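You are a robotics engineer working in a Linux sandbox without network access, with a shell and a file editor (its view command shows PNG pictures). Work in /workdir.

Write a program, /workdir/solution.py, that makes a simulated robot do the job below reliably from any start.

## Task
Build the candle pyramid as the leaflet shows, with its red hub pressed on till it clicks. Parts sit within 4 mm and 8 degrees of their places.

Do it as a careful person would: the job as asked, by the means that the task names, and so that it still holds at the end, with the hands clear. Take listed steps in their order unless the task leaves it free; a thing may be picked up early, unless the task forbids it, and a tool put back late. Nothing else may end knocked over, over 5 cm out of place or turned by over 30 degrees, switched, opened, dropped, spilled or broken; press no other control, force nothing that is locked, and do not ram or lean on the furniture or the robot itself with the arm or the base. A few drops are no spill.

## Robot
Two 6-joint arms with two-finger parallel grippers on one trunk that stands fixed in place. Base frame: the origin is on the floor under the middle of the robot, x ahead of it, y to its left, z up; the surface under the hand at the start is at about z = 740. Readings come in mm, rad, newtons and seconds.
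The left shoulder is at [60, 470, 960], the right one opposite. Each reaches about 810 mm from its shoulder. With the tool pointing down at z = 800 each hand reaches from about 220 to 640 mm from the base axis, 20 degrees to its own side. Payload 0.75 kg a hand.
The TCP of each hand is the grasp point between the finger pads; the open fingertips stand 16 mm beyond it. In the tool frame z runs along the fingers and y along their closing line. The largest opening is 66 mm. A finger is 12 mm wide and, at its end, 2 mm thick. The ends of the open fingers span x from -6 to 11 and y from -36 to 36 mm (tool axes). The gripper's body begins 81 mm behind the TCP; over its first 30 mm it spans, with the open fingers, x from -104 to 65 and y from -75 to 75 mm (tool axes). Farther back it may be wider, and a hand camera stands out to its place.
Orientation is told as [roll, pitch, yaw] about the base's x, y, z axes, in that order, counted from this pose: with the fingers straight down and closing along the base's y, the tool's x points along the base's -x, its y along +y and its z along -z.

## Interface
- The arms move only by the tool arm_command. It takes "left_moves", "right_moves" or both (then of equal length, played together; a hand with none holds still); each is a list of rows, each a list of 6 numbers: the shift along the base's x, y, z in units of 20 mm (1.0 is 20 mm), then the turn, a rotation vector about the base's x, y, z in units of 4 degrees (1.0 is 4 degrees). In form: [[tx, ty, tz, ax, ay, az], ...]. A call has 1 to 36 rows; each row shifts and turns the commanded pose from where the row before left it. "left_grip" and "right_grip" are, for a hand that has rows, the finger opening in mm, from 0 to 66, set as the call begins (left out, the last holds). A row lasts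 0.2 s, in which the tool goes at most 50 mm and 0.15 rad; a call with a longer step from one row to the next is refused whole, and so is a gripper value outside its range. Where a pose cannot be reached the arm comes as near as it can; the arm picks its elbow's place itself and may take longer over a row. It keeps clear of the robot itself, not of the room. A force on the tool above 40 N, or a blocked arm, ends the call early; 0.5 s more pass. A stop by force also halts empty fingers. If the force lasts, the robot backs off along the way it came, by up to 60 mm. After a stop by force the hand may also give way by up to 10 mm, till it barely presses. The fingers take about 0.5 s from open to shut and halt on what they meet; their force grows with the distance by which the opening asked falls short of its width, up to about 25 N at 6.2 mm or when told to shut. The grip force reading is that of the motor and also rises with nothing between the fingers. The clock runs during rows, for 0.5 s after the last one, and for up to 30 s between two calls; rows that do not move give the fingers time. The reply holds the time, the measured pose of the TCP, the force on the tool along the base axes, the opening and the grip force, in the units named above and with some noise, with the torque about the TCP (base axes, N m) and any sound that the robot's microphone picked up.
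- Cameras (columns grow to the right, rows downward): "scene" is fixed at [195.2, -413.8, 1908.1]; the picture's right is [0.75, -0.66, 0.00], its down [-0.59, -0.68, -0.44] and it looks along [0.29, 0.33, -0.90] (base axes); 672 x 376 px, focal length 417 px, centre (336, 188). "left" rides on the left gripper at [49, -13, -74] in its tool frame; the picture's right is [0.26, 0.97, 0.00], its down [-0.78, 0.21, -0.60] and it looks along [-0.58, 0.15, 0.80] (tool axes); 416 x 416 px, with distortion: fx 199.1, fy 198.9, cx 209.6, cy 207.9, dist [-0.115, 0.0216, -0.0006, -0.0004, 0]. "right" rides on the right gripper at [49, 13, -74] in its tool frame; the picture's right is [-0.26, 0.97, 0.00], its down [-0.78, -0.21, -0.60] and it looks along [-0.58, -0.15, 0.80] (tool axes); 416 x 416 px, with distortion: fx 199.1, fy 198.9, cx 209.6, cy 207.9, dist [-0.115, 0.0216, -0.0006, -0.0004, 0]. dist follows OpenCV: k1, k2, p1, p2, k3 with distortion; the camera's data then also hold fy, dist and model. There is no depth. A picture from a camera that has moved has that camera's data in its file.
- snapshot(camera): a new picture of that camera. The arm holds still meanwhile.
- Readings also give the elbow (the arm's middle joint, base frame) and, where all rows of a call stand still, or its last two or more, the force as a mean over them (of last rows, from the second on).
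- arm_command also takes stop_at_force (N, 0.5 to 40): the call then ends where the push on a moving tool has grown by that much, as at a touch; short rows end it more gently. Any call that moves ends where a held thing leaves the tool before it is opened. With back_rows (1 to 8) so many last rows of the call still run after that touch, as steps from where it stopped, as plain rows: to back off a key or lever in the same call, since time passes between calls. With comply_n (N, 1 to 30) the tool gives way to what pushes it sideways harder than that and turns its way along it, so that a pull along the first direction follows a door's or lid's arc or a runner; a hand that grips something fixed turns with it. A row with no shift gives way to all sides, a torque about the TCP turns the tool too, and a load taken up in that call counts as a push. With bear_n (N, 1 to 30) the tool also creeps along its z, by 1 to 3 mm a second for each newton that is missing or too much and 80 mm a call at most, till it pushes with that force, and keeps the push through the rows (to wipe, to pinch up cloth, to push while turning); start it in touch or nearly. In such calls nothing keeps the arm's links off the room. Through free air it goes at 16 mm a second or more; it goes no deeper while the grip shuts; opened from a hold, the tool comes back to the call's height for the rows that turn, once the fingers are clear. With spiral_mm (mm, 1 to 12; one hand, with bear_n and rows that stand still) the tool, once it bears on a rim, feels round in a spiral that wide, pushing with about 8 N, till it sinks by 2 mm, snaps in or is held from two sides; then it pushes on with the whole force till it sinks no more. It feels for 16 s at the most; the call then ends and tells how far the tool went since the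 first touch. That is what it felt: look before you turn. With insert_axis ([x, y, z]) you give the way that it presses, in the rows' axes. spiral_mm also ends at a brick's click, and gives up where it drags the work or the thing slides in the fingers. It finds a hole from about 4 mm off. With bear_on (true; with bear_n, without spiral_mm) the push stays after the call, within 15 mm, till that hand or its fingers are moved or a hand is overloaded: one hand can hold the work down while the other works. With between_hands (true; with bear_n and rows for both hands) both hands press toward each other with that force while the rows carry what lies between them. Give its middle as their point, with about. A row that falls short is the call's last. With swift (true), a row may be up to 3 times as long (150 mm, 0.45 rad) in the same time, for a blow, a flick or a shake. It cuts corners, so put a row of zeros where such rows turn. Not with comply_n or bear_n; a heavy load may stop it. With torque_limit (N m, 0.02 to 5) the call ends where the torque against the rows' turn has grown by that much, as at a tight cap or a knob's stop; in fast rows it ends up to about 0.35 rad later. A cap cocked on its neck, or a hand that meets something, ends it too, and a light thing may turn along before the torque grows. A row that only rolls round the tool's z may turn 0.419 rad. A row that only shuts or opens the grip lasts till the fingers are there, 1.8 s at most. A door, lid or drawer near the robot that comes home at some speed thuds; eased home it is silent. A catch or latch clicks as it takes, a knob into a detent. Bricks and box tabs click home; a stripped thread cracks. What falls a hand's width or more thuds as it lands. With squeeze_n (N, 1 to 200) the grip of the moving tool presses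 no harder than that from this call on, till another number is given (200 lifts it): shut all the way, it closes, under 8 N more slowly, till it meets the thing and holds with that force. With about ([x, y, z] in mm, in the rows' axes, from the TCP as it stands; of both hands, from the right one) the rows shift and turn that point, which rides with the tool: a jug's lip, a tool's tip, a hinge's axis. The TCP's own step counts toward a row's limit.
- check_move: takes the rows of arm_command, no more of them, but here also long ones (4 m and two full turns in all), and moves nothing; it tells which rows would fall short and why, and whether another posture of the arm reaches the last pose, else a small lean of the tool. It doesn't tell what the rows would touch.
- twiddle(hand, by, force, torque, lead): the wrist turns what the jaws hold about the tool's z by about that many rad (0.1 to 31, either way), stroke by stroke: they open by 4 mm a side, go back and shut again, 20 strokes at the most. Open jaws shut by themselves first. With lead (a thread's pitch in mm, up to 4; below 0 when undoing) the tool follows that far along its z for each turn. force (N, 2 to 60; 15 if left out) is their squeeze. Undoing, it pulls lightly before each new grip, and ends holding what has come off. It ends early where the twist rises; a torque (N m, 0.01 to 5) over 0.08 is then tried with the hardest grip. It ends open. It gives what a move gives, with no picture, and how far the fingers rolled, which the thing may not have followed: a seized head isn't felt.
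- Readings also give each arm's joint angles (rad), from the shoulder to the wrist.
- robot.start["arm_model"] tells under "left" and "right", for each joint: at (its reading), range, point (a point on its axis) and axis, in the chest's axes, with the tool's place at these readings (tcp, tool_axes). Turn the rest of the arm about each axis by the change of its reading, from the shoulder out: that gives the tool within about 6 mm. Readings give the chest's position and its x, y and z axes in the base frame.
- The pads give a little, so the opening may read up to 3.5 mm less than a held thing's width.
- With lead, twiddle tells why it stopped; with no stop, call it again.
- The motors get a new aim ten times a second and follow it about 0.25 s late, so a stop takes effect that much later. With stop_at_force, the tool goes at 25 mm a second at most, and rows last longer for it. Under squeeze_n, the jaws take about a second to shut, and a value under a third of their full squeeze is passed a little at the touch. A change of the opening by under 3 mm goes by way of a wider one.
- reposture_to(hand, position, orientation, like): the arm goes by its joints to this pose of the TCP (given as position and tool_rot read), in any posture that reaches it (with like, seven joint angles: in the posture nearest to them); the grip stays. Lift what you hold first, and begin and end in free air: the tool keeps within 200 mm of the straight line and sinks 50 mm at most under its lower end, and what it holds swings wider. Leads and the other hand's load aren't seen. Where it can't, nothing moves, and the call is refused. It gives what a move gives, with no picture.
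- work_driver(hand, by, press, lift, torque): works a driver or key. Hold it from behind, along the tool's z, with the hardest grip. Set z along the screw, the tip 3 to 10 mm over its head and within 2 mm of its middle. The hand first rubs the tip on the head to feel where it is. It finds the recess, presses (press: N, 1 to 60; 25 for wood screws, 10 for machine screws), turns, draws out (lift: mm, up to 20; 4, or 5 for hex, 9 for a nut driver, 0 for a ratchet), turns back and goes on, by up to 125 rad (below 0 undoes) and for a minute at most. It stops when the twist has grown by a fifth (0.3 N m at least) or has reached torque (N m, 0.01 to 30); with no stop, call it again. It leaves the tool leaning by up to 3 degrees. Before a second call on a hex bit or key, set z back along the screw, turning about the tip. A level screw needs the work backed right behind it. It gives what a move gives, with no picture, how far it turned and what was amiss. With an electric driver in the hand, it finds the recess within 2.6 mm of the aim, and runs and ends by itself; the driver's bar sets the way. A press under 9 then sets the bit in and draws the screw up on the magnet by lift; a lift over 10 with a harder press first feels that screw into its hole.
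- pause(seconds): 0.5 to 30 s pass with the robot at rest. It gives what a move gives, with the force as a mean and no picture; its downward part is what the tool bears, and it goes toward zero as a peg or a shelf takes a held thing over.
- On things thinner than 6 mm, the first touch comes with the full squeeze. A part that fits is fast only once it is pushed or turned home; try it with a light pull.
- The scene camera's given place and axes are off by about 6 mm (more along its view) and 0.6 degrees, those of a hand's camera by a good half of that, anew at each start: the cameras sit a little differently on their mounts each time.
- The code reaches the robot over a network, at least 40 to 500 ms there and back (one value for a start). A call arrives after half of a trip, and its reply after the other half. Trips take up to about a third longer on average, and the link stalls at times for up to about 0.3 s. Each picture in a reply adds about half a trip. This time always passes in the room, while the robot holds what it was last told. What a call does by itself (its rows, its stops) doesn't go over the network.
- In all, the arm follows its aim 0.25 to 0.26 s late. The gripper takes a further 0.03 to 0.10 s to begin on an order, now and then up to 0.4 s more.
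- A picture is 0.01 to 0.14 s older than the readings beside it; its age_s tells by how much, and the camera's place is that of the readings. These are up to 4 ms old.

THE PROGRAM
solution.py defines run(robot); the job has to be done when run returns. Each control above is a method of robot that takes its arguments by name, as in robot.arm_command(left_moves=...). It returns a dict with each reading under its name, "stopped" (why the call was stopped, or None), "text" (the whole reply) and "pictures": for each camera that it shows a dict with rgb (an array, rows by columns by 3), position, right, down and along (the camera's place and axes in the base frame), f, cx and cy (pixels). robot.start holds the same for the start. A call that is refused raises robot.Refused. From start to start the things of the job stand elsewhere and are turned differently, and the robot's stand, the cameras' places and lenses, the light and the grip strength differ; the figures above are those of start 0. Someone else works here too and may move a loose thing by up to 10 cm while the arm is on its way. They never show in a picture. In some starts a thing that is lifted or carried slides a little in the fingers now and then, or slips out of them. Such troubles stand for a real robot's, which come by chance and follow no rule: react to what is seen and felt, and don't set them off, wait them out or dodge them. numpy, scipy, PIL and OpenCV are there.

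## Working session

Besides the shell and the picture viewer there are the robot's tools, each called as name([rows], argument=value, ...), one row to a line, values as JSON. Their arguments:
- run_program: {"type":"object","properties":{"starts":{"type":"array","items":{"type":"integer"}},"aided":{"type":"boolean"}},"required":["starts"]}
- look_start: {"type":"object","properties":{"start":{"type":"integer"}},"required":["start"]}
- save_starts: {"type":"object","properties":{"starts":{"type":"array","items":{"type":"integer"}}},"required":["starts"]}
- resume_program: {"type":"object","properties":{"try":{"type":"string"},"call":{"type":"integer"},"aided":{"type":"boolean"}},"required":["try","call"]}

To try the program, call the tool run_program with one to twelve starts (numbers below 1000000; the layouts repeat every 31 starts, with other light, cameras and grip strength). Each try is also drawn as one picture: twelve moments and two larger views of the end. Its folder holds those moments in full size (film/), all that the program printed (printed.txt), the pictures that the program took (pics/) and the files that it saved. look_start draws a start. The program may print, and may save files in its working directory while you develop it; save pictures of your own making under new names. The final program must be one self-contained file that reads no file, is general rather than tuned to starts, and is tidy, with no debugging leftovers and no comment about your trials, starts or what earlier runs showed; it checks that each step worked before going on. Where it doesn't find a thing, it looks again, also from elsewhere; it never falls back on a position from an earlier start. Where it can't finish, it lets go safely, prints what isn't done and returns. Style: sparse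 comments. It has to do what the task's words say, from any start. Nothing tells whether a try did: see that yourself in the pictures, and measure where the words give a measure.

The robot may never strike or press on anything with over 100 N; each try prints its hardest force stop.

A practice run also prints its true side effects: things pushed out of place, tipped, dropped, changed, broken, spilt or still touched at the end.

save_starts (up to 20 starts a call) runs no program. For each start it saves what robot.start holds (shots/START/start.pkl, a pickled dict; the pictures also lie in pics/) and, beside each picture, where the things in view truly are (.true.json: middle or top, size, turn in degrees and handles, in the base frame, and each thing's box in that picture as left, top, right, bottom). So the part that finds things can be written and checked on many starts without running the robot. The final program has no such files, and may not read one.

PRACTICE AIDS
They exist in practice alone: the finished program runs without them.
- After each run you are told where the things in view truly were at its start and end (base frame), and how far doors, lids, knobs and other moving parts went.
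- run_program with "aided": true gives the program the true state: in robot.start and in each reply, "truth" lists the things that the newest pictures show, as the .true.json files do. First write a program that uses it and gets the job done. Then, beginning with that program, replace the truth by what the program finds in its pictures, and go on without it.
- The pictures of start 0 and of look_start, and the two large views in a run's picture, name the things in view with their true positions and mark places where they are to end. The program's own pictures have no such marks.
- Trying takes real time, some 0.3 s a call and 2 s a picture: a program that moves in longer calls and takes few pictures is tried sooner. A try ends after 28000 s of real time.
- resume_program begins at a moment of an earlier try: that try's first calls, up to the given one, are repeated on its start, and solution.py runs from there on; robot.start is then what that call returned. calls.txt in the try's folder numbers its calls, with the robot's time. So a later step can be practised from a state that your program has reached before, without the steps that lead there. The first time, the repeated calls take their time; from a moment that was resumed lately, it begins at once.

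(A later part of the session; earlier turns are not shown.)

```bash
cd /workdir && cat src/h_motion.py
```

```text
# ---------------------------------------------------------------- moving

JOINT_COST = vec(450, 450, 350, 170, 200, 130)
OPEN = 66


class Trouble(Exception):
    """A step that did not work and has to be tried in another way."""


def within_limits(q):
    return ((q > JOINT_LOW) & (q < JOINT_HIGH)).all(-1)


def combinations(*values):
    return [a.ravel() for a in np.meshgrid(*values, indexing="ij")]


def joint_line(a, b, step):
    count = int(norm((b - a) * JOINT_COST) / step) + 1
    return a + (b - a) * np.arange(1, count + 1)[:, None] / count


class Mover(Eyes):
    def __init__(self, robot):
        super().__init__(robot)
        self.random = np.random.default_rng(0)
        self.last = robot.start
        self.floor, self.heard = TABLE_Z, ""
        self.unrest = 0.0
        self.table = np.zeros((1, 3))

    def other(self, arm):
        return self.arms[OTHER[arm.name]]

    def call(self, control, **arguments):
        self.last = getattr(self.robot, control)(**arguments)
        self.heard += str(self.last.get("heard") or "")
        for arm in self.arms.values():
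            arm.read(self.last)
        return self.last

    def check_holds(self):
        for arm in self.arms.values():
            body = arm.held
            if body and arm.width < min(0.4 * PARTS[body.kind].thickness, 4):
                arm.held = None
                self.lose(body)
                raise Trouble(f"the {body.kind} slipped out")

    def look(self, name, bodies=None):
        pic = self.develop(name, self.robot.snapshot(camera=name)["pictures"][name])
        self.study(pic, bodies)
        return pic

    def distances(self, points, far, ignore):
        """How far each point is from the things and the robot's stand, exact up to its own limit."""
        solids = [(body.shape, body.pose) for body in self.bodies if body.shape and body not in ignore]
        low, high = points.min(0) - 100, points.max(0) + 100
        for shape, pose in solids + [(STAND, Pose())]:
            centre = pose(shape.centre)
            if norm(centre - np.clip(centre, low, high)) < shape.radius:
                d = points - centre
                near = np.flatnonzero(np.einsum("ij,ij->i", d, d) < np.maximum(shape.radius + far, 0) ** 2)
                far[near] = shape.distance(pose.local(points[near]), far[near])
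        return far

    def clearance(self, arm, q, width=None, load=None, ignore=(), cap=40.0, partner=True, fine=False):
        """For each row of joint angles, the room between this arm and everything else, up to a cap.

        For fine work the fingertips' room counts several times, since their place is known best.
        """
        if load is None and arm.held:
            load = arm.held.shape, arm.held.local
        centres, radii = arm.balls(q, arm.width if width is None else width, load)
        points, radii = centres.reshape(-1, 3), np.tile(radii, len(q))
        other = self.other(arm)
        far = self.distances(points, np.minimum(points[:, 2] - self.floor, cap + radii), [*ignore, arm.held, partner or other.held])
        if partner:
            low, high = points.min(0) - 100, points.max(0) + 100
            theirs, sizes = other.balls(other.q[None], other.width)
            for centre, size in zip(theirs[0][sizes > 5], sizes[sizes > 5] + 20):
                if norm(centre - np.clip(centre, low, high)) < size:
                    d = points - centre
                    far = np.minimum(far, np.sqrt(np.einsum("ij,ij->i", d, d)) - size)
        return ((far - radii) * (np.maximum(7 / radii, 1) if fine else 1)).reshape(len(q), -1).min(1)

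    def play(self, arm, path, free=True, settle=1, **options):
        """Runs one arm along a path of joint readings; tells whether it ran to the end."""
        start = arm.settled()
        rows = [row.tolist() for row in arm.rows(path)] + [[0] * 6] * settle
        for first in range(0, len(rows), 36):
            reply = self.call("arm_command", **{arm.name + "_moves": rows[first:first + 36]}, **options)
            if reply["stopped"] or "out of reach" in reply["text"]:
                arm.aim, arm.way = arm.q + arm.sag, np.zeros(6)
                arm.command = arm.read_pose(arm.aim)
                arm.lead_cov[:, 0, 0] += 0.01 ** 2
                self.check_holds()
                return False
        self.check_holds()
        if free:
            arm.learn_lead(start)
        return True

    def grip(self, arm, width, **options):
        return self.call("arm_command", **{arm.name + "_moves": [[0] * 6], arm.name + "_grip": float(width)}, **options)

    def line(self, arm, goal, step):
        """Joint readings along the straight way to a pose."""
        start = arm.pose_at(arm.settled())
        twist = start.twist_to(goal)
        count = int(max(norm(twist[:3]), 250 * norm(twist[3:])) / step) + 1
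        path = np.array([arm.solve(start.moved(twist * k / count)) for k in range(1, count + 1)])
        if (np.abs(np.diff([arm.q, *path], axis=0)) > 1).any() or (path[:, 2] < 0.3).any():
            raise Trouble("out of reach")
        return path

    def slide(self, arm, goal, step=20, **options):
        return self.play(arm, self.line(arm, goal, step), **options)

    def reach(self, arm, goal, tolerance=0.8, point=(0, 0, 0), step=15, weights=vec(1, 1, 1)):
        """Slides to a pose and corrects until a point of the tool is there."""
        for k in range(7):
            if norm((arm.pose(point) - goal(point)) * weights) < tolerance * (1 + 0.15 * k) and norm(rotvec(arm.pose.R @ goal.R.T)) < DEG:
                break
            if not self.slide(arm, goal, step):
                raise Trouble("the arm was stopped")

    def lower(self, arm, goal, step, wobble=0.0):
        """Slides into contact; the wrist may circle meanwhile to work a peg into its hole."""
        path = self.line(arm, goal, step)
        phase = np.arange(len(path)) * 1.1
        size = wobble / HAND * np.minimum(np.arange(len(path))[::-1] / 3, 1)
        sideways = size * np.sin(phase) / np.sin(path[:, 4])
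        path[:, 3:] += np.column_stack([sideways, size * np.cos(phase), -sideways * np.cos(path[:, 4])])
        return self.play(arm, path, free=False)

    def relax(self, arm):
        """Takes the strain out of an arm that presses on something."""
        arm.aim, arm.way = arm.q + arm.sag, np.zeros(6)
        self.play(arm, [arm.q], free=False, settle=0)

    def route(self, arm, goal, margin=25):
        """Corners of a free way through joint space: out of the clutter at both ends, and over it between them."""
        ends = np.array([arm.q, goal])
        room, tools = self.clearance(arm, ends), arm.pose_at(ends)

        def free(*corners):
            q = np.vstack([joint_line(a, b, 15) for a, b in zip(corners, corners[1:])])
            steps = norm((q[:, None] - ends) * JOINT_COST, axis=2)
            need = np.minimum((np.minimum(room * 0.7, room) - 1 + 0.04 * steps).min(1), margin)
            floor = np.minimum((tools.p[:, 2] - 15 + 0.08 * steps).min(1), TABLE_Z + 170)
            return (arm.pose_at(q).p[:, 2] >= floor).all() and (self.clearance(arm, q, cap=margin + 1) >= need).all()

        if free(*ends):
            return [goal]
        sides = []
        for end, tool in zip(ends, tools):
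            back, home, away = (unit(way * (1, 1, 0)) for way in (-tool.R[:, 2], arm.shoulder - tool.p, tool.p - self.base.pose.p))
            outs = [arm.solve(tool.shifted(EZ * up + far * way)) for up, far, way in (
                (70, 0, back), (50, 45, back), (10, 50, back), (30, 0, back), (140, 0, back), (60, 100, back),
                (40, 70, home), (100, 120, home), (30, 50, away), (110, 80, away), (15, 30, away))]
            sides.append([[end, out] for out in outs if within_limits(out) and np.abs(out - end).max() < 1 and free(end, out)] + [[end]])
        for attempt in range(200):
            mine, theirs = sides[attempt % 2], sides[1 - attempt % 2]
            if attempt < 8:
                way, step = mine[0], vec(0, -0.18, 0, 0, 0, 0) * (attempt // 2)
            else:
                way = mine[self.random.integers(len(mine))]
                step = ((arm.ready - way[-1]) * self.random.uniform(-0.2, 1) + self.random.normal(0, 0.2, 6)) * self.random.uniform(0.2, 1)
            corner = np.clip(way[-1] + step, JOINT_LOW, JOINT_HIGH)
            if free(way[-1], corner):
                mine.append(way + [corner])
                for other in (theirs[-1], min(theirs, key=lambda other: norm((other[-1] - corner) * JOINT_COST))):
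                    if free(corner, other[-1]):
                        way = (mine[-1] + other[::-1])[::1 - 2 * (attempt % 2)]
                        for k in range(len(way) - 2, 0, -1):
                            if free(way[k - 1], way[k + 1]):
                                del way[k]
                        return way[1:]
        return None

    def travel(self, arm, goal, **options):
        """Goes to a posture; the other arm makes way if need be."""
        other = self.other(arm)
        (mine,), sizes = arm.balls(goal[None], OPEN)
        (theirs,), their_sizes = other.balls(other.q[None], OPEN)
        corners = (norm(mine[:, None] - theirs, axis=2) - sizes[:, None] - their_sizes).min() > 70 and self.route(arm, goal)
        if not corners:
            self.park(other)
            corners = self.route(arm, goal)
        self.follow(arm, corners, **options)

    def follow(self, arm, corners, **options):
        if not corners:
            raise Trouble("no free way")
        path = [arm.q]
        for corner in corners:
            path += [*joint_line(path[-1], corner, 42), corner]
        if not self.play(arm, np.array(path[1:]), **options):
            raise Trouble("the arm was stopped")

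    def park(self, arm):
        """Takes an arm to its rest; the other one goes first if it is in the way."""
        if np.abs(arm.q - arm.ready).max() > 0.1:
            other, corners = self.other(arm), self.route(arm, arm.ready)
            if not corners:
                self.follow(other, self.route(other, other.ready))
            self.follow(arm, corners or self.route(arm, arm.ready))

    def viewpoints(self, arm, target, distances, slopes, azimuths=np.arange(0, 360, 15) * DEG):
        """Joint angles at which the hand's camera faces a point, with the distance and direction of each view."""
        distance, slope, azimuth, roll = combinations(distances, slopes, azimuths, np.arange(-180, 180, 30) * DEG)
        sight = unit(vec(-0.22, 0, 1))
        R = tool_axes(azimuth, np.pi / 2 - slope, roll)
        direction = R[..., 2]
        R = R @ turn_onto(sight, EZ)
        q = arm.solve(Pose(target - direction * distance[:, None] - R @ arm.camera.local.p, R))
        ok = within_limits(q)
        return q[ok], distance[ok], direction[ok]

    def travel_to_best(self, arm, q, cost, room=30):
        """Goes to the cheapest of these postures that is free and can be got to."""
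        q = q[np.argsort(cost + norm((q - arm.q) * JOINT_COST, axis=1) / 1500)[:600]]
        for first in range(0, len(q), 50):
            batch = q[first:first + 50]
            for goal in batch[self.clearance(arm, batch, OPEN) > room][:2]:
                corners = self.route(arm, goal)
                if corners:
                    return self.follow(arm, corners, **{arm.name + "_grip": OPEN})
        raise Trouble("no place for the camera")

    def view(self, arm, target, distance, slope, azimuth=None):
        """Takes the hand's camera as near to the given view as it can get."""
        q, distances, directions = self.viewpoints(arm, target, distance * vec(1, 1.3, 1.7, 2.3), slope + vec(0, -15, 15, -30, 30) * DEG)
        cost = np.log(distances / distance) * 1.5 + np.abs(np.arcsin(-directions[:, 2]) - slope)
        if azimuth is not None:
            cost += np.abs(wrap(np.arctan2(directions[:, 1], directions[:, 0]) - azimuth)) * np.cos(slope)
        self.travel_to_best(arm, q, cost)

    def in_sight(self, arm, q, points):
        """How well the hand's camera sees each point from each posture, from 0 to 1."""
        cameras = arm.pose_at(q) * arm.camera.local
        local = cameras.inv()(points)
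        rays = points - cameras.p[:, None]
        x, y, z = np.moveaxis(arm.pose_at(q).inv()(points) - arm.camera.local.p, -1, 0)
        below_fingers = x > -0.5 * z
        over_stand = rays[..., 2] * (STAND_EDGE[0] - cameras.p[:, :1]) > rays[..., 0] * (STAND_EDGE[1] - cameras.p[:, 2:])
        framed = np.abs(local[..., :2]).max(-1) < local[..., 2]
        return (below_fingers & framed & (over_stand | (cameras.p[:, :1] > STAND_EDGE[0]))) * np.clip(2.6 - norm(rays, axis=2) / 220, 0, 1)

    def search(self, bodies, views):
        """Takes pictures from one place after another until these bodies are surely known."""
        grid = np.column_stack(combinations(np.arange(200, 740, 40.0), np.arange(-700, 600, 40.0), [TABLE_Z + 20]))
        need = np.ones(len(grid))
        kinds = [kind for kind in COUNTS if any(body.kind == kind for body in bodies)]
        for count in range(views):
            unsure = [body for body in bodies if not body.sure]
            if not unsure:
                break
            self.floor = max([TABLE_Z] + [rest.top for rest in RESTS for body in unsure if body.lost and rest.kind == body.kind != "leaflet"])
            weight = need * (0.02 + any(body.lost for body in unsure))
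            for body in unsure:
                for clue in [body] if body.shape else [rack for rack in self.of_kind("rack") if rack.shape is RACKS.get(body.kind, False)]:
                    spread = 100 if body.lost else 30
                    weight += need ** 0.3 * 3 * np.exp(-0.5 * (norm(grid - clue.pose(clue.shape.centre), axis=1) / spread) ** 2)
            options = []
            for arm in self.arms.values():
                if not arm.held:
                    targets = grid[self.random.choice(len(grid), 12, p=weight ** 2 / (weight ** 2).sum())]
                    q = np.vstack([self.viewpoints(arm, target, vec(300, 400), vec(50, 70) * DEG)[0] for target in targets])
                    q = self.random.permutation(q)[:500]
                    q = q[(arm.pose_at(q).p[:, 2] > self.floor + 50) & (arm.pose_at(q).p[:, 1] * arm.sign < 0)]
                    if len(q):
                        options.append((arm, q, -2 * np.log(self.in_sight(arm, q, grid) @ weight + 1e-3)))
            try:
                arm, q, cost = min(options, key=lambda option: option[2].min())
                self.travel_to_best(arm, q, cost)
                need *= 1 - 0.75 * self.in_sight(arm, arm.q[None], grid)[0]
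                self.discover(self.look(arm.name), kinds)
            except (Trouble, ValueError):
                self.floor = TABLE_Z
                for arm in self.arms.values():
                    self.park(arm)
        self.floor = TABLE_Z

    def survey(self):
        """Finds all things: the large ones from the scene camera, then the rest from the hands' cameras."""
        self.floor = max(rest.top for rest in RESTS if rest.kind != "leaflet")
        for name, arm in self.arms.items():
            self.study(self.develop(name, self.robot.start["pictures"][name]))
            self.play(arm, [arm.q - vec(0, 0.12, 0, 0, 0, 0)])
            self.park(arm)
        self.discover(self.look("scene"), LANDMARKS)
        for arm in self.arms.values():
            self.view(arm, vec(450, -50, TABLE_Z) if self.base.lost else self.base.pose.p, 350, 60 * DEG)
            self.discover(self.look(arm.name))
            self.park(arm)
        self.search(self.of_kind("base", "leaflet", *STEPS), 9)
        self.search(self.bodies, 2)
        if not all(body.sure for body in self.of_kind(*STEPS)):
            self.thorough = True
            self.search(self.of_kind(*STEPS), 8)
        self.place_racks()
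        known = [body.pose(body.shape.corners)[:, :2] for body in self.bodies if body.sure]
        if known:
            self.table = ConvexHull(np.vstack(known)).equations

    def place_racks(self):
        """A row of pillars or candles tells where its rack is, even where little of the rack shows."""
        for kind, middle in ROW_MIDDLES.items():
            row = sorted((body.pose.p * (1, 1, 0) for body in self.of_kind(kind) if body.sure), key=lambda p: -p[1])
            if len(row) == 3 and abs(norm(row[2] - row[0]) - 90) < 8:
                pose = Pose(row[1] + EZ * TABLE_Z, rot_z(heading(row[2] - row[0]))) * Pose((-middle, 0, 0))
                rack = min(self.of_kind("rack"), key=lambda rack: rack.trust - (rack.shape is RACKS[kind]) - 2 * (norm(rack.pose.p - pose.p) < 70))
                if rack.lost or rack.shape is not RACKS[kind] or norm(rack.pose.p - pose.p) > 12:
                    self.log("rack placed", kind, rack.pose.p.round(), pose.p.round(), rack.trust)  #DEV
                    rack.put(None, pose, variances((5, 5, 1), (0.3, 0.3, 2)))
                    rack.shape, rack.trust = RACKS[kind], 0.4
```

```bash
cd /workdir && cat src/i_plan.py
```

```text
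# ---------------------------------------------------------------- grips and seats

BACK_OFF, HOVER = 45, 18


def backed(distance):
    return Pose((0, 0, -distance))


def turned(angle):
    return Pose(R=rot_z(angle))


class Part:
    """How a kind of part is held and where it sits.

    A hold is (point, finger depth beyond it, tilts of the tool, cost, roll about x).  Rolled holds are too rough for
    seating a part and only serve to shift it.  `entry` is how far the part goes into its seat.
    """

    def __init__(self, shape, thickness, opening, turns, holds, host=None, seats=(), entry=0.0, rise=None, azimuths=(0,)):
        self.thickness, self.opening, self.host, self.seats = thickness, opening, host, list(seats)
        self.entry, self.rise = entry, (rise or entry) + HOVER
        self.period = 2 * np.pi / turns if turns < 24 else 0
        self.turns = turned(np.arange(turns) * 2 * np.pi / turns)
        rows = [(*point, depth, tilt, flip, roll, azimuth, cost) for point, depth, tilts, cost, roll in holds
                for tilt, flip, azimuth in itertools.product(tilts, (0, 1), azimuths)]
        *point, depth, tilt, flip, roll, azimuth, costs = np.array(rows).T
        costs += 0.3 * ((np.minimum(np.abs(tilt), 100) - 40) / 30) ** 2 + 0.4 * (tilt < 0) + 0.5 * flip
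        R = rot_x(roll * DEG) @ tool_axes(azimuth * DEG, tilt * DEG, flip * np.pi)
        grips = Pose(np.transpose(point) - R @ PAD + R[..., 2] * depth[:, None], R)
        balls = hand_balls(opening)[hand_balls(opening)[:, 2] < -60]
        room = [(shape.distance(points, np.full(len(balls), 99.0)) - balls[:, 3]).min() for points in grips(balls[:, :3])]
        self.grips, self.costs = grips[np.array(room) > 1], costs[np.array(room) > 1]


def on_axis(height, depth, tilts, cost=0.0):
    return (0, 0, height), depth, tilts, cost, 0


ASKEW = (45, 60, 75, 90, 115, 135)
PARTS = dict(
    base=Part(BASE, 15, 40, 3, [on_axis(32, 6, (15, 30, 45))], azimuths=range(0, 120, 15)),
    turntable=Part(TURNTABLE, 13, 40, 24, [on_axis(88, 7, (35, 50, 65, 80)), on_axis(70, 7, (50, 65, 80), 0.15)], "base", [Pose((0, 0, 20))], 20),
    tree=Part(TREE, 27, 46, 24, [on_axis(22, 5, (15, 30, *ASKEW))], "turntable", [Pose((*xy, 29.7)) for xy in TREE_HOLES], 7.3),
    pillar=Part(PILLAR, 13, 34, 24, [on_axis(z, 7, (30, 45, 60, 75), (z - 70) / 200) for z in (70, 105, 130)] + [on_axis(105, 2.5, ASKEW, 1)],
                "base", [Pose((*xy, 8)) for xy in PILLAR_HOLES], 12),
    yoke=Part(YOKE, 12, 30, 3, [((0, r, 5.5), 0.5, (20, 30, 40, 50), 0, 0) for r in (34, 44)], "base", [Pose((0, 0, 170))], 12, 60, [-90]),
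    candle=Part(CANDLE, 12, 34, 24, [on_axis(52, 7, (15, 30, 45, 60, 75)), on_axis(48, 2, ASKEW, 1)],
                "base", [Pose((*xy, 23.8)) for xy in CUPS], 12.7),
    hub=Part(HUB, 62.5, OPEN, 24, [on_axis(16, 6, (30, 45, 60, 75))], "turntable", [Pose((0, 0, 195))], 13),
    vane=Part(VANE, 8, 19, 1, [((x, 0, 5), 0, range(-60, 61, 15), x / 25, 0) for x in (3, 14, 27)]
              + [((23, 0, 4.6), 3, range(-50, 51, 25), 1, roll) for roll in (-165, -145, -120, -30, 20, 40, 60, 75)], "hub", SLOTS, 16.4))


def strain(q):
    """A cost for joints near their limits, infinite beyond them."""
    margin = np.minimum(q - JOINT_LOW, JOINT_HIGH - q)
    return np.where(within_limits(q), (np.maximum(1 - margin / vec(0.2, 0.2, 0.5, 0.4, 0.3, 0.4), 0) ** 2).sum(-1), np.inf)


def cheapest(options):
    """The option (cost, ...) with the least finite cost, or None."""
    return min((option for option in options if np.isfinite(option[0])), key=lambda option: option[0], default=None)


class Planner(Mover):
    def access(self, arm, body, poses, grips, rise, wanted=True):
        """Costs [pose, grip] of holding a body there, with room to leave upward with it and backward without it.

        A hand that would be tucked under the vanes is hard to get out, which costs extra.
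        """
        part = PARTS[body.kind]
        tools = poses[:, None] * grips
        stations = [tools * backed(BACK_OFF * s) for s in (0, 0.4, 1)] + [tools.shifted(EZ * rise * s) for s in (0.5, 1) if rise]
        q = np.array([arm.solve(station) for station in stations])
        cost = np.where(wanted & (np.ptp(q, axis=0) < 0.9).all(-1), strain(q).max(0), np.inf)
        cost += norm((q[0] - arm.ready) * JOINT_COST, axis=-1) / 1500 + self.random.random(cost.shape) * self.unrest
        room = np.full(cost.shape, 12.0)
        for k, station in enumerate(q):
            ok = np.isfinite(cost) & (room > 3)
            if ok.any():
                width = part.opening if k < 3 else part.thickness
                room[ok] = np.minimum(room[ok], self.clearance(arm, station[ok], width, False, [body], 12, False, True))
        cost = np.where(room > 3, cost + (1 - room / 12) ** 2, np.inf)
        ok = np.isfinite(cost) & (tools.p[..., 2] < TABLE_Z + 150)
        if ok.any() and any(vane.seat for vane in self.of_kind("vane")):
            overhead = [self.clearance(arm, arm.solve(tools[ok].shifted(EZ * up)), None, False, [body], 20, False) for up in (75, 110, 150)]
            cost[ok] += np.clip(20 - np.min(overhead, 0), 0, 30) / 7
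        return cost

    def takings(self, arm, body, pose=None, wanted=True):
        """For each grip, the cost of taking a body with it and the tool's pose on the body."""
        part = PARTS[body.kind]
        cost = self.access(arm, body, (pose or body.pose) * part.turns, part.grips, 40, wanted)
        return cost.min(0) + part.costs, part.turns[cost.argmin(0)] * part.grips

    def settings(self, arm, body, goal, rise, wanted=True):
        """For each grip, or the one that the body is held with, the cost of setting it at a goal and its pose there."""
        part = PARTS[body.kind]
        grips = body.local.inv()[None] if body is arm.held else part.grips
        if goal.p[2] > TABLE_Z + 100:
            wanted = wanted & (np.abs(grips.R[:, 2, 1]) < 0.25) & (grips.R[:, 2, 2] < 0.3)
        cost = self.access(arm, body, goal * part.turns, grips, rise, wanted)
        return cost.min(0), goal * part.turns[cost.argmin(0)]

    def taking(self, bodies):
        """The easiest way to take up one of these bodies, as (cost, arm, body, grip)."""
        return cheapest((costs.min() + 0.5 * body.failures, arm, body, grips[costs.argmin()])
                        for arm in self.arms.values() for body in bodies for costs, grips in [self.takings(arm, body)])

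    @contextlib.contextmanager
    def supposing(self, angle=0.0, due=None, gone=(), empty=None):
        """Plans as if the rotor were turned, the pyramid built up to a body that is due, some bodies gone or a hand empty."""
        states = {node: dict(vars(node)) for node in [*self.bodies, *self.arms.values()]}
        if empty:
            empty.held = None
        self.rotor.local = turned(angle) * self.rotor.local
        for body in gone:
            body.shape = None
        for kind in STEPS[:STEPS.index(due.kind) + (due.kind == "vane")] if due else ():
            for body, seat in zip([body for body in self.of_kind(kind) if not body.seat and body is not due], self.free_seats(kind)):
                body.parent, body.local, body.seat = self.host(kind), seat, seat
        try:
            yield
        finally:
            for node, state in states.items():
                vars(node).update(state)

    def next_step(self):
        return next((kind for kind in STEPS if self.free_seats(kind)), None)

    def loose(self, *kinds):
        return [body for body in self.of_kind(*kinds) if not body.seat and not body.lost]

    def blocker(self, body):
        """The loose part that keeps both hands from this one, if there is one."""
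        others = sorted(set(self.loose(*STEPS)) - {body}, key=lambda other: norm(other.pose(other.shape.centre) - body.pose.p))
        for k, other in enumerate(others[:5]):
            with self.supposing(gone=others[:k + 1]):
                if self.taking([body]):
                    return other
        return None

    def seatings(self, body, wanted, turning):
        """Costs of seating a body with each wanted grip of each arm, as {(arm, seat, turn of the rotor): costs}."""
        costs = {}
        for angle in np.arange(-160, 181, 20) * DEG if turning else [0]:
            effort = 0.4 * bool(angle) + 0.25 * abs(angle)
            with self.supposing(angle):
                for (arm, grips), seat in itertools.product(wanted.items(), self.free_seats(body.kind)):
                    if np.any(grips):
                        goal = self.host(body.kind).pose * seat
                        costs[arm, seat, angle] = self.settings(arm, body, goal, PARTS[body.kind].rise, grips)[0] + effort
        return costs

    def can_turn(self, kind):
        return kind == "tree" or kind == "vane" and len(self.free_seats(kind)) < len(SLOTS)

    def plan(self, kind, sources, turning):
        """For each seat that can be filled, the best way as (cost, arm, body, grip, seat, turn of the rotor)."""
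        takings = {(arm, body): self.takings(arm, body) for arm in self.arms.values() for body in sources}
        wanted = {arm: np.isfinite([takings[arm, body][0] for body in sources]).any(0) for arm in self.arms.values()}
        options = []
        for (arm, seat, angle), setting in self.seatings(sources[0], wanted, turning).items():
            for body in sources:
                total = takings[arm, body][0] + setting + 0.5 * body.failures + 3 * bool(body.seat)
                options.append((total.min(), arm, body, takings[arm, body][1][total.argmin()], seat, angle))
        plans = [cheapest(option for option in options if option[4] is seat) for seat in self.free_seats(kind)]
        return [plan for plan in plans if plan]

    def handle(self, angle):
        """The best way to turn the rotor, by its column or later by a vane, as (cost, arm, body, grip)."""
        options = []
        for arm, body in itertools.product(self.arms.values(), [vane for vane in self.of_kind("vane") if vane.seat] or [self.rotor]):
            if not arm.held:
                part = PARTS[body.kind]
                grips = part.turns[:, None] * part.grips
                cost = np.where(np.abs(grips.R[..., 2, 1]) < 0.1, part.costs - (body.kind == "vane") * grips.p[..., 0] / 12, np.inf)
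                for share in (0, 0.5, 1.1):
                    start = arm.solve(body.pose * grips)
                    with self.supposing(angle * share):
                        cost = cost + self.access(arm, body, body.pose * part.turns, part.grips, 0, np.isfinite(cost)) / 2
                        cost[np.abs(arm.solve(body.pose * grips) - start).max(-1) > 2.2] = np.inf
                options.append((cost.min(), arm, body, grips[np.unravel_index(cost.argmin(), cost.shape)]))
        return cheapest(options)

    def room_around(self, body, pose, cap):
        """The room between a body at this pose and the other things; none beyond the part of the table that they span."""
        points = pose(body.shape.skin)
        if (points[:, :2] @ self.table[:, :2].T + self.table[:, 2]).max() > 10:
            return 0.0
        return self.distances(points, np.full(len(points), float(cap)), [body]).min()

    def stopovers(self, arm):
        """Free places on the table for what an arm holds, each with the cost of seating it from there."""
        body, part, places = arm.held, PARTS[arm.held.kind], []
        due = None if body.kind == self.next_step() else body
        needs = dict.fromkeys(self.arms.values(), np.full(len(part.costs), 12.0))
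        with self.supposing(due=due, empty=arm):
            for (taker, _, _), costs in self.seatings(body, dict.fromkeys(needs, True), self.can_turn(body.kind)).items():
                needs[taker] = np.minimum(needs[taker], costs)
        rests = [rest for rest in RESTS if rest.kind == body.kind and rest.on_table]
        as_held = Pose(-EZ * (body.shape.corners @ body.pose.R[2]).min(), body.pose.R)
        for poses in ([rest.pose for rest in rests if not rest.rare], [rest.pose for rest in rests], [as_held]):
            options = []
            for pose in poses:
                spots = Pose(self.random.uniform((250, -400, TABLE_Z), (580, 560, TABLE_Z), (2500, 3)), rot_z(self.random.uniform(0, 2 * np.pi, 2500))) * pose
                spots = spots[self.distances(spots(body.shape.centre[None])[:, 0], np.full(2500, 35.0), [body]) > 30]
                cost = strain(arm.solve(spots[:, None] * part.turns[::4] * body.local.inv())).min(1)
                spots, cost = spots[np.isfinite(cost)], cost[np.isfinite(cost)]
                tools = spots[:, None, None] * part.turns[::4, None] * part.grips
                cost += np.min([(strain(taker.solve(tools)) + need).min((1, 2), initial=20) for taker, need in needs.items()], 0)
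                cost += np.maximum(250 - norm(spots.p - self.base.pose.p, axis=1), 0) / 30
                options += zip(cost + self.random.random(len(cost)), spots)
            for _, place in sorted(options, key=lambda option: option[0]):
                room = self.room_around(body, place, 50)
                setting = self.settings(arm, body, place, 30)[0][0] if room > 20 else np.inf
                if np.isfinite(setting):
                    with self.supposing(due=due, empty=arm):
                        onward = min((self.takings(taker, body, place, need < 12)[0] + need).min() for taker, need in needs.items())
                    places.append((setting + min(onward, 14 + len(places) / 20) - room / 50, place))
                    if len(places) > 70 or sum(cost < 6 for cost, _ in places) > 7:
                        break
            if places:
                break
        return places

    def site_cost(self, pose):
        """How awkward it is for the two arms to build on a base that stands here."""
        left, right = (norm((pose.p - self.arms[name].shoulder)[:2]) for name in HANDS)
        askew = abs(wrap(heading(pose.R[:, 0]) - 30 * DEG, 120 * DEG))
        cups = pose(np.column_stack([CUPS, np.zeros(3)]))
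        far_cup = norm((cups[cups[:, 1].argmax()] - self.arms["left"].shoulder)[:2])
        hand_over = np.interp(left, (675, 700), (0, 2))
        return hand_over + np.maximum(vec(left - 560, right - 590, far_cup - 685, askew / DEG - 15), 0) @ (1 / vec(50, 40, 15, 12))

    def base_sites(self):
        """The best free places for the base, each with a cost."""
        places = []
        for x, y in zip(*combinations(np.arange(340, 600, 10.0), np.arange(-220, 140, 10.0))):
            place = min((Pose((x, y, TABLE_Z), rot_z(yaw * DEG)) for yaw in (30, 42)), key=self.site_cost)
            room = self.room_around(self.base, place, 40)
            if room > 10:
                places.append((self.site_cost(place) + 2 * (1 - room / 40) ** 2, place))
        return sorted(places, key=lambda place: place[0])[:12]

    def dragging(self, body):
        """A way to press on a flat part with shut fingers and draw it to where it can be taken, as (cost, arm, pose, shift)."""
        x, azimuth, tilt, roll = combinations(np.arange(5, 106, 10.0), np.arange(-90, 91, 10) * DEG, np.arange(0, 71, 10) * DEG, (0, np.pi))
        R = tool_axes(azimuth, tilt, roll)
        tips = np.column_stack([np.where(roll, 8.05, -1.5), 0 * x, 0 * x + PAD[2]])
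        touch = Pose(body.pose(x[:, None] * EX + 4.8 * EZ) + EZ * np.where(x < 40, 5, 1.3)[:, None], R) * Pose(-tips)
        options = []
        for shift in level(np.arange(0, 360, 20) * DEG) * 55:
            moved = [body.pose.shifted(shift * share) for share in (0, 0.3, 0.6, 1)]
            rooms = [self.room_around(body, pose, 20) for pose in moved]
            if min(rooms[1:]) >= min(rooms[0], 4):
                onward = min(self.takings(arm, body, moved[-1])[0].min() for arm in self.arms.values())
                for arm in self.arms.values() if np.isfinite(onward) else ():
                    q = np.array([arm.solve(touch.shifted(step)) for step in (-4 * EZ, 25 * EZ, shift / 2, shift)])
                    cost = strain(q).max(0) + np.abs(x - 70) / 40 + tilt + roll / 4 + onward - rooms[-1] / 10
                    best = np.argsort(cost)[:40]
                    best = best[np.isfinite(cost[best])]
                    for k in best:
                        if self.clearance(arm, q[1:, k], 0, False, [body], 12, False).min() > 1:
                            options.append((cost[k], arm, touch[k], shift))
                            break
        return cheapest(options)

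    def watch(self, arm, target, points, distance=150, across=None):
        """Brings a free hand's camera to where it sees most of these points, if need be across another line of sight."""
        q, distances, directions = self.viewpoints(arm, target, distance * vec(1, 1.3, 1.8, 2.4), vec(20, 35, 50) * DEG)
        cost = np.log(distances) + np.abs(directions[:, 2] + 0.5) + 0.5 * strain(q) + self.random.random(len(q)) * self.unrest
        if across is not None:
            cost += 1.5 * (directions @ unit(across * (1, 1, 0))) ** 2
        worker = self.other(arm)
        scene = [(worker.shape, worker.pose), *worker.solids(arm.name)]
        scene += [(body.shape, body.pose) for body in self.bodies if not body.lost and body is not worker.held]
        cameras = arm.pose_at(q) * arm.camera.local
        for point in points:
            rays = cameras.p - point
            local = (cameras.inv() * Pose(point)).p
            hidden = np.abs(local[:, :2]).max(1) > 0.95 * local[:, 2]
            hidden |= cast(scene, point, rays / norm(rays, axis=1, keepdims=True))[0] < distances
            own = [(shape, arm.camera.local.inv()) for shape in (fingers(OPEN - 6), hand_body(OPEN))]
            hidden |= cast(own, np.zeros(3), local / norm(local, axis=1, keepdims=True))[1] >= 0
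            cost += 4 / len(points) * hidden
        self.travel_to_best(arm, q, cost, 22)
```

```bash
cd /workdir && cat src/j_handle.py src/k_build.py
```

```text
# ---------------------------------------------------------------- handling

class Handler(Planner):
    def confirm(self, arm, body):
        """Looks at a body and makes sure that it is still about where it was."""
        pic = self.look(arm.name, [body])
        if body in pic.fits and pic.fits[body].count > 25 and pic.fits[body].support < 0.4 and not body.seat or body.lost:
            self.lose(body)
            self.discover(pic, [body.kind])
            raise Trouble(f"the {body.kind} is not where it was")

    def approach(self, arm, body, grip, tolerance):
        """Brings the open fingers around a body."""
        self.travel(arm, arm.solve(body.pose * grip * backed(BACK_OFF)), **{arm.name + "_grip": PARTS[body.kind].opening})
        if not body.seat:
            body.loosen(variances((2, 2, 0.3), (0.3, 0.3, 2)))
        for distance in (14, 0):
            self.confirm(arm, body)
            self.reach(arm, body.pose * grip * backed(distance), tolerance + distance / 10)

    def pick(self, arm, body, grip):
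        part = PARTS[body.kind]
        self.tag = "pick " + body.kind  #DEV
        self.approach(arm, body, grip, 0.8)
        self.confirm(arm, body)
        self.log("at grip", arm.pose.twist_to(body.pose * grip))  #DEV
        if norm(arm.pose.p - (body.pose * grip).p) > 1.3:
            self.reach(arm, body.pose * grip, 1)
        self.grip(arm, 0, squeeze_n=6)
        self.grip(arm, 0, squeeze_n=200)
        self.log("closed", arm.width, arm.pose.twist_to(body.pose * grip))  #DEV
        if not -4 < arm.width - part.thickness < 6.5:
            self.let_go(arm, part.opening)
            self.lose(body)
            raise Trouble(f"the {body.kind} is not in the grip")
        local = arm.pose.inv() * body.pose
        centred = Pose(R=turn_onto(local.R @ grip.R[:, 1], EY) @ local.R)
        contact = grip(PAD)
        body.put(arm, centred.shifted(local(contact) * (1, 0, 1) - centred(contact)), variances(0, 0))
        body.seat, body.trust, arm.held = None, 0.8, body
        self.unsettle(arm, 1.0, 2.0)
        self.slide(arm, arm.pose.shifted(EZ * 40), 5, free=False)
        before = body.local  #DEV
        self.look(arm.name, [body])
        self.log("lifted", arm.width, before.twist_to(body.local))  #DEV

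    def unsettle(self, arm, mm, degrees):
        """Allows for the held part having slid or swung between the fingers."""
        to_origin = lever(arm.held.local.p - PAD + 5 * EZ)
        arm.held.loosen(to_origin @ variances(mm * vec(1, 0.3, 1), degrees * vec(0.6, 1, 0.6)) @ to_origin.T)

    def let_go(self, arm, opening):
        self.grip(arm, opening, squeeze_n=200)
        self.slide(arm, arm.pose * backed(BACK_OFF), 8, free=False)

    def aim(self, arm, goal, height):
        """The tool's pose that holds its part this high over a goal."""
        part, body = PARTS[arm.held.kind], arm.held
        now = goal.inv() * body.pose
        turn = heading((turn_onto(now.R[:, 2], EZ) @ now.R)[:, 0])
        return (goal * turned(turn - wrap(turn, part.period) if part.period else turn) * body.local.inv()).shifted(EZ * height)

    def hover(self, arm, goal, rise):
        """Carries the held part to above a goal."""
        cost, poses = self.settings(arm, arm.held, goal, rise)
        if not np.isfinite(cost[0]):
            raise Trouble("the place is out of reach")
        self.travel(arm, arm.solve((poses[0] * arm.held.local.inv()).shifted(EZ * rise)))
        self.unsettle(arm, 1.5, 2)

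    def put_down(self, arm, places):
        """Sets the held part on the table, at the best of these (cost, pose)."""
        body = arm.held
        self.tag = "down " + body.kind  #DEV
        best = cheapest((cost + self.settings(arm, body, place, 30)[0][0], place) for cost, place in places)
        if not best:
            raise Trouble("no place on the table")
        place = best[1]
        self.log("put down", body.kind, best[0], place.p.round(), place.tilt() / DEG)  #DEV
        self.hover(arm, place, 30)
        self.look(arm.name)
        self.reach(arm, self.aim(arm, place, 6), 1.5, body.local.p, 5)
        self.lower(arm, self.aim(arm, place, -4), 1.5)
        self.relax(arm)
        body.put(None, Pose((*body.pose.p[:2], place.p[2]), body.pose.R), variances((4, 4, 1), (2, 2, 4)))
        arm.held = None
        self.let_go(arm, PARTS[body.kind].opening)
        self.confirm(arm, body)

    def drag(self, arm, body, touch, shift):
        """Draws a flat part over the table under the tips of the shut fingers."""
        self.tag = "drag"  #DEV
        on_body = body.pose.inv() * touch
        self.travel(arm, arm.solve(touch.shifted(25 * EZ)), **{arm.name + "_grip": 20})
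        self.confirm(arm, body)
        self.grip(arm, 0)
        self.reach(arm, (body.pose * on_body).shifted(8 * EZ), 2)
        pressing = (body.pose * on_body).shifted(-5 * EZ)
        self.lower(arm, pressing, 2)
        self.log("pressing", arm.force, arm.pose.p - pressing.p)  #DEV
        self.lower(arm, pressing.shifted(shift), 3)
        self.log("dragged", arm.force, arm.pose.p - pressing.p)  #DEV
        self.slide(arm, arm.pose.shifted(40 * EZ), 8, free=False)
        body.local = body.local.shifted(shift)
        self.lose(body)

    def inspect(self, arm):
        """Looks with both hands at the held part and at what it goes onto."""
        near = dict(tree=["turntable"], yoke=["turntable", "pillar"], hub=["turntable", "yoke"], vane=["turntable", "yoke", "hub", "vane"])
        bodies = [self.base, arm.held] + [body for body in self.of_kind(*near.get(arm.held.kind, ())) if body.seat]
        host = self.host(arm.held.kind)
        fits = [self.look(name, bodies).fits.get(host) for name in (arm.name, OTHER[arm.name])]
        if any(fit and fit.bad for fit in fits) and not any(fit and fit.good for fit in fits):
            self.lose(self.base)
            raise Trouble("the pyramid is not where it was")

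    def push(self, arm, seat, height, wobble, stray=0):
        """Lowers the held part toward a height over its seat; gives the height that it is then seen at."""
        host = self.host(arm.held.kind)
        goal = self.aim(arm, host.pose * seat, height).shifted(stray)
        self.lower(arm, goal, max(0.5 if wobble else 1.5, norm(goal.p - arm.pose.p) / 30), wobble)
        self.unsettle(arm, 1.0, 1.5)
        self.base.loosen(variances((0.2, 0.2, 0), (0, 0, 0.1)))
        if host is not self.base or arm.held.kind == "yoke":
            self.rotor.loosen(variances(0.1, (0.4, 0.4, 3)))
        self.inspect(arm)
        self.report(arm, host, seat, "pushed")  #DEV
        return (host.pose * seat).local(arm.held.pose.p)[2]

    def press_home(self, arm, seat, height):
        """Pushes a part that has entered its seat to the bottom, the hub until it clicks; tells whether it got there."""
        hub = arm.held.kind == "hub"
        for beyond in (3, 8, 15, 24, 34) if hub else (3, 8, 15):
            if self.clicked() if hub else height < 1.3:
                return True
            height = self.push(arm, seat, -beyond, 1.0 * (beyond > 3))
        return height < 2.8 or hub and self.clicked()

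    def clicked(self):
        return "snap" in self.heard or "click" in self.heard

    def thread_yoke(self, arm, seat):
        """Lowers the yoke over the tip of the shaft, which may lean."""
        for height in (215, 213, 196):
            goal = self.aim(arm, self.base.pose * seat, 0)
            goal = goal.shifted(self.rotor.pose((0, 0, height)) - (goal * arm.held.local).p)
            self.reach(arm, goal, 1, arm.held.local.p, 5, vec(1, 1, 0.3))
            self.inspect(arm)
            self.report(arm, self.base, seat, "thread")  #DEV
        self.reach(arm, self.aim(arm, self.base.pose * seat, PARTS["yoke"].entry + 9), 2, arm.held.local.p, 3)

    def insert(self, arm, seat):
        body = arm.held
        part, host = PARTS[body.kind], self.host(body.kind)
        self.tag = "set " + body.kind  #DEV
        self.hover(arm, host.pose * seat, part.rise)
        target = (host.pose * seat)((0, 0, part.rise - HOVER))
        skin = body.pose(body.shape.skin)
        near = np.exp(-norm(skin - target, axis=1) / (100 if body.kind == "yoke" else 30))
        points = [*self.random.choice(skin, 8, p=near / near.sum()), *target + 9 * level(np.arange(4) * np.pi / 2) + 3 * EZ]
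        self.watch(self.other(arm), target, points, 220 if body.kind == "yoke" else 150, target - arm.camera.pose.p)
        self.inspect(arm)
        self.report(arm, host, seat, "far")  #DEV
        if body.kind == "yoke":
            self.thread_yoke(arm, seat)
        self.reach(arm, self.aim(arm, host.pose * seat, part.entry + 6), 2, body.local.p, 5)
        self.heard = ""
        for attempt in range(12):
            self.inspect(arm)
            self.report(arm, host, seat, "over")  #DEV
            stray = self.random.normal(0, 0.7 * (attempt > 3), 3) * (1, 1, 0)
            self.reach(arm, self.aim(arm, host.pose * seat, part.entry + 3).shifted(stray), 0.6, body.local.p, 5, vec(1, 1, 0.3))
            height = self.push(arm, seat, part.entry - 7, 1.5 * (attempt > 0), stray)
            if (height < part.entry - 2.5 or self.clicked()) and self.press_home(arm, seat, height):
                break
            now = (host.pose * seat).local(body.pose.p)[2]
            self.slide(arm, arm.pose.shifted(EZ * (5 + max(part.entry - now, 0))), 5, free=False)
            self.unsettle(arm, 0.7, 1)
        else:
            raise Trouble(f"the {body.kind} does not go in")
        self.relax(arm)
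        body.put(host, host.pose.inv() * body.pose, variances(1.5, 2))
        body.seat, body.trust, arm.held = seat, 0.4, None
        self.let_go(arm, part.opening)
        self.tag = "done " + body.kind  #DEV
        if body.kind in ROTOR:
            self.rotor.loosen(variances(0.1, (0.5, 0.5, 4)))
        for name in HANDS:
            self.look(name)
        self.log("sits", body.kind, "after", attempt + 1, seat.local(body.local.p), body.local.tilt() / DEG, body.trust)  #DEV

    def turn_rotor(self, angle):
        """Turns the rotor with a light grip on its column, or with a seated vane lying loosely between the fingers."""
        self.tag = "turn"  #DEV
        for step in np.clip(angle, -80 * DEG, 80 * DEG) * vec(1, 0.75, 0.5, 0.3):
            best = self.handle(step)
            if best:
                break
        else:
            raise Trouble("the rotor is out of reach")
        _, arm, body, grip = best
        part, before = PARTS[body.kind], self.rotor.local
        self.park(self.other(arm))
        self.approach(arm, body, grip, 1.5)
        if body is self.rotor:
            self.grip(arm, 0, squeeze_n=5)
        else:
            self.grip(arm, part.thickness + 6)
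        angles = np.linspace(0, step + np.sign(step) * 3 * DEG, int(abs(step) / DEG / 3) + 3)[1:]
        self.play(arm, arm.solve(self.base.pose * turned(angles) * self.base.pose.inv() * body.pose * grip), free=False, settle=3)
        self.rotor.local = turned(step) * self.rotor.local
        self.rotor.loosen(variances(0.2, (0.7, 0.7, 5)))
        self.base.loosen(variances((1, 1, 0), (0, 0, 0.5)))
        self.relax(arm)
        self.let_go(arm, part.opening)
        self.look(arm.name)
        self.log("turned", arm.name, step / DEG, before.twist_to(self.rotor.local))  #DEV


# ---------------------------------------------------------------- the job

class Builder(Handler):
    def __init__(self, robot):
        super().__init__(robot)
        self.passed_on, self.setbacks, self.just_turned = [], 0, False

    def audit(self):
        """Takes back the parts that have left their seats or sit badly."""
        for body in self.bodies:
            if body.seat and body.trust < 0:
                self.lose(body)
            elif body.seat and body.kind in ("tree", "candle", "vane") and body.failures < 3:
                if norm(body.seat.local(body.local.p) * (0.7, 0.7, 1)) > 3.5 or body.local.tilt() > 9 * DEG:
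                    self.log("sits badly", body.kind, body.seat.local(body.local.p), body.local.tilt() / DEG)  #DEV
                    body.seat = None
                    body.failures += 1

    def find(self, bodies):
        """Makes sure that the base and at least one of these bodies are known."""
        needed = [body for body in [self.base, *bodies] if body.lost]
        if needed:
            self.thorough = True
            for arm in self.arms.values():
                self.park(arm)
            self.discover(self.look("scene"), LANDMARKS)
            self.search(needed, 3 if any(not body.lost for body in bodies) and not self.base.lost else 12)
        if self.base.lost or all(body.lost for body in bodies) and self.free_seats(bodies[0].kind):
            self.setbacks += 2
            raise Trouble("not found")

    def move_base(self):
        """Brings a base that stands awkwardly for the arms to a better place; tells whether it did."""
        places = [place for place in self.base_sites() if place[0] < self.site_cost(self.base.pose) - 1.5]
        self.log("site", self.base.pose.p.round(), self.site_cost(self.base.pose), [(round(float(c), 1), p.p[:2]) for c, p in places[:1]])  #DEV
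        options = []
        for arm in self.arms.values() if places else ():
            costs, grips = self.takings(arm, self.base)
            for cost, place in places[:6]:
                total = cost + costs + self.settings(arm, self.base, place, 30, np.isfinite(costs))[0]
                options.append((total.min(), arm, grips[total.argmin()]))
        best = cheapest(options)
        if best:
            self.base.failures += 1
            self.pick(best[1], self.base, best[2])
            self.put_down(best[1], places)
        return bool(best)

    def fetch(self, taking):
        _, arm, body, grip = taking
        body.failures += 1
        self.pick(arm, body, grip)

    def clear_ground(self, kind):
        """Takes up a later part that the growing pyramid would put out of reach; tells whether there was one."""
        for body in self.loose(*STEPS[STEPS.index(kind) + 1:]):
            with self.supposing(due=body):
                reachable = body.failures > 1 or self.taking([body])
            taking = not reachable and self.taking([body])
            if taking:
                self.fetch(taking)
                return True
        return False

    def stage(self, sources):
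        """Shifts a part that no arm can seat from where it is, or else what lies in its way."""
        taking = self.taking(sources) or self.taking([other for other in map(self.blocker, sources) if other])
        if taking:
            return self.fetch(taking)
        for body in sources:
            way = body.kind == "vane" and self.dragging(body)
            if way:
                return self.drag(way[1], body, *way[2:])
        raise Trouble("out of reach")

    def deliver(self, arm):
        """Seats the held part, or else turns the rotor for it or puts it down."""
        body = arm.held
        if body is self.base:
            return self.put_down(arm, self.base_sites())
        self.find([body])
        best = None
        if body.kind == self.next_step() and self.setbacks % 3 < 2:
            for turning in {False, self.can_turn(body.kind)}:
                best = best or cheapest((costs[0], seat, angle) for (_, seat, angle), costs in self.seatings(body, {arm: True}, turning).items())
        if not best:
            self.put_down(arm, self.stopovers(arm))
        elif best[2]:
            self.turn_rotor(best[2])
        else:
            self.insert(arm, best[1])

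    def advance(self, kind):
        """One piece of work toward seating the next part of this kind."""
        self.find([body for body in self.of_kind(kind) if not body.seat])
        if kind != self.next_step():
            return
        if kind == "turntable" and self.base.failures < 2 and self.move_base():
            return
        if kind in ("turntable", "pillar", "yoke", "hub") and not any(body.seat for body in self.of_kind(kind)) and self.clear_ground(kind):
            return
        loose = self.loose(kind)
        # A seat beyond one arm's reach can be filled by the other arm from a seat that both reach.
        seated = [body for body in self.of_kind(kind) if body.seat and kind in ("pillar", "candle") and body not in self.passed_on]
        plans = self.plan(kind, loose + seated, False) if loose else []
        if loose and self.can_turn(kind) and not any(plan[0] < 2 or self.just_turned for plan in plans):
            plans = self.plan(kind, loose, True)
        self.log(kind, [(round(float(p[0]), 2), p[1].name, round(p[5] / DEG)) for p in plans])  #DEV
        if not plans:
            return self.stage(loose)
        _, arm, body, grip, seat, angle = (min if kind in ROTOR else max)(plans, key=lambda plan: plan[0])
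        self.just_turned = bool(angle)
        if angle:
            return self.turn_rotor(angle)
        if body.seat:
            self.passed_on.append(body)
        self.log("take", body.pose.p.round(), body.pose.tilt() / DEG, "grip", grip(PAD).round(), np.arccos(-grip.R[2, 2]) / DEG)  #DEV
        body.failures += 1
        self.pick(arm, body, grip)
        self.insert(arm, seat)
        body.failures -= 1

    def withdraw(self):
        """Gets both hands clear after something went wrong."""
        self.floor = TABLE_Z
        for arm in self.arms.values():
            with contextlib.suppress(Trouble, self.robot.Refused):
                self.relax(arm)
            with contextlib.suppress(Trouble, self.robot.Refused):
                if self.clearance(arm, arm.q[None])[0] < 20:
                    if arm.held:
                        self.slide(arm, arm.pose.shifted(EZ * PARTS[arm.held.kind].rise), 5, free=False)
                    else:
                        self.let_go(arm, max(arm.width, 19))

    def review(self):
        """Looks at the whole pyramid from both sides."""
        for arm in self.arms.values():
            self.park(arm)
        for arm in self.arms.values():
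            self.view(arm, self.base.pose((0, 0, 130)), 290, 30 * DEG)
            self.look(arm.name)
            self.park(arm)

    def build(self):
        record, rounds, reviewed = 0, 0, False
        with contextlib.suppress(Trouble, self.robot.Refused):
            self.survey()
        while rounds < 20 and self.setbacks < 9:
            self.checkpoint()  #DEV
            self.audit()
            holder = next((arm for arm in self.arms.values() if arm.held), None)
            kind, seated = self.next_step(), sum(bool(body.seat) for body in self.bodies)
            if seated > record:
                record, rounds, self.setbacks = seated, 0, 0
            rounds += 1
            self.unrest = min(0.4 * self.setbacks, 1.5)
            try:
                if holder:
                    self.deliver(holder)
                elif kind:
                    reviewed = False
                    self.advance(kind)
                elif reviewed:
                    return
                else:
                    self.review()
                    reviewed = True
            except (Trouble, self.robot.Refused) as trouble:
                print(f"{kind or 'last look'}: {trouble}; trying again")
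                self.setbacks += 1
                self.withdraw()

    def finish(self):
        """Puts down what is still held, clears the hands and tells how far the job got."""
        for arm in self.arms.values():
            for _ in range(3):
                with contextlib.suppress(Trouble, self.robot.Refused):
                    if arm.held:
                        self.put_down(arm, self.base_sites() if arm.held is self.base else self.stopovers(arm))
                    self.park(arm)
        missing = [f"{len(self.free_seats(kind))} x {kind}" for kind in STEPS if self.free_seats(kind)]
        print("Not in place: " + ", ".join(missing) if missing else "The pyramid is built.")


def run(robot):
    builder = Builder(robot)
    builder.build()
    builder.finish()
```

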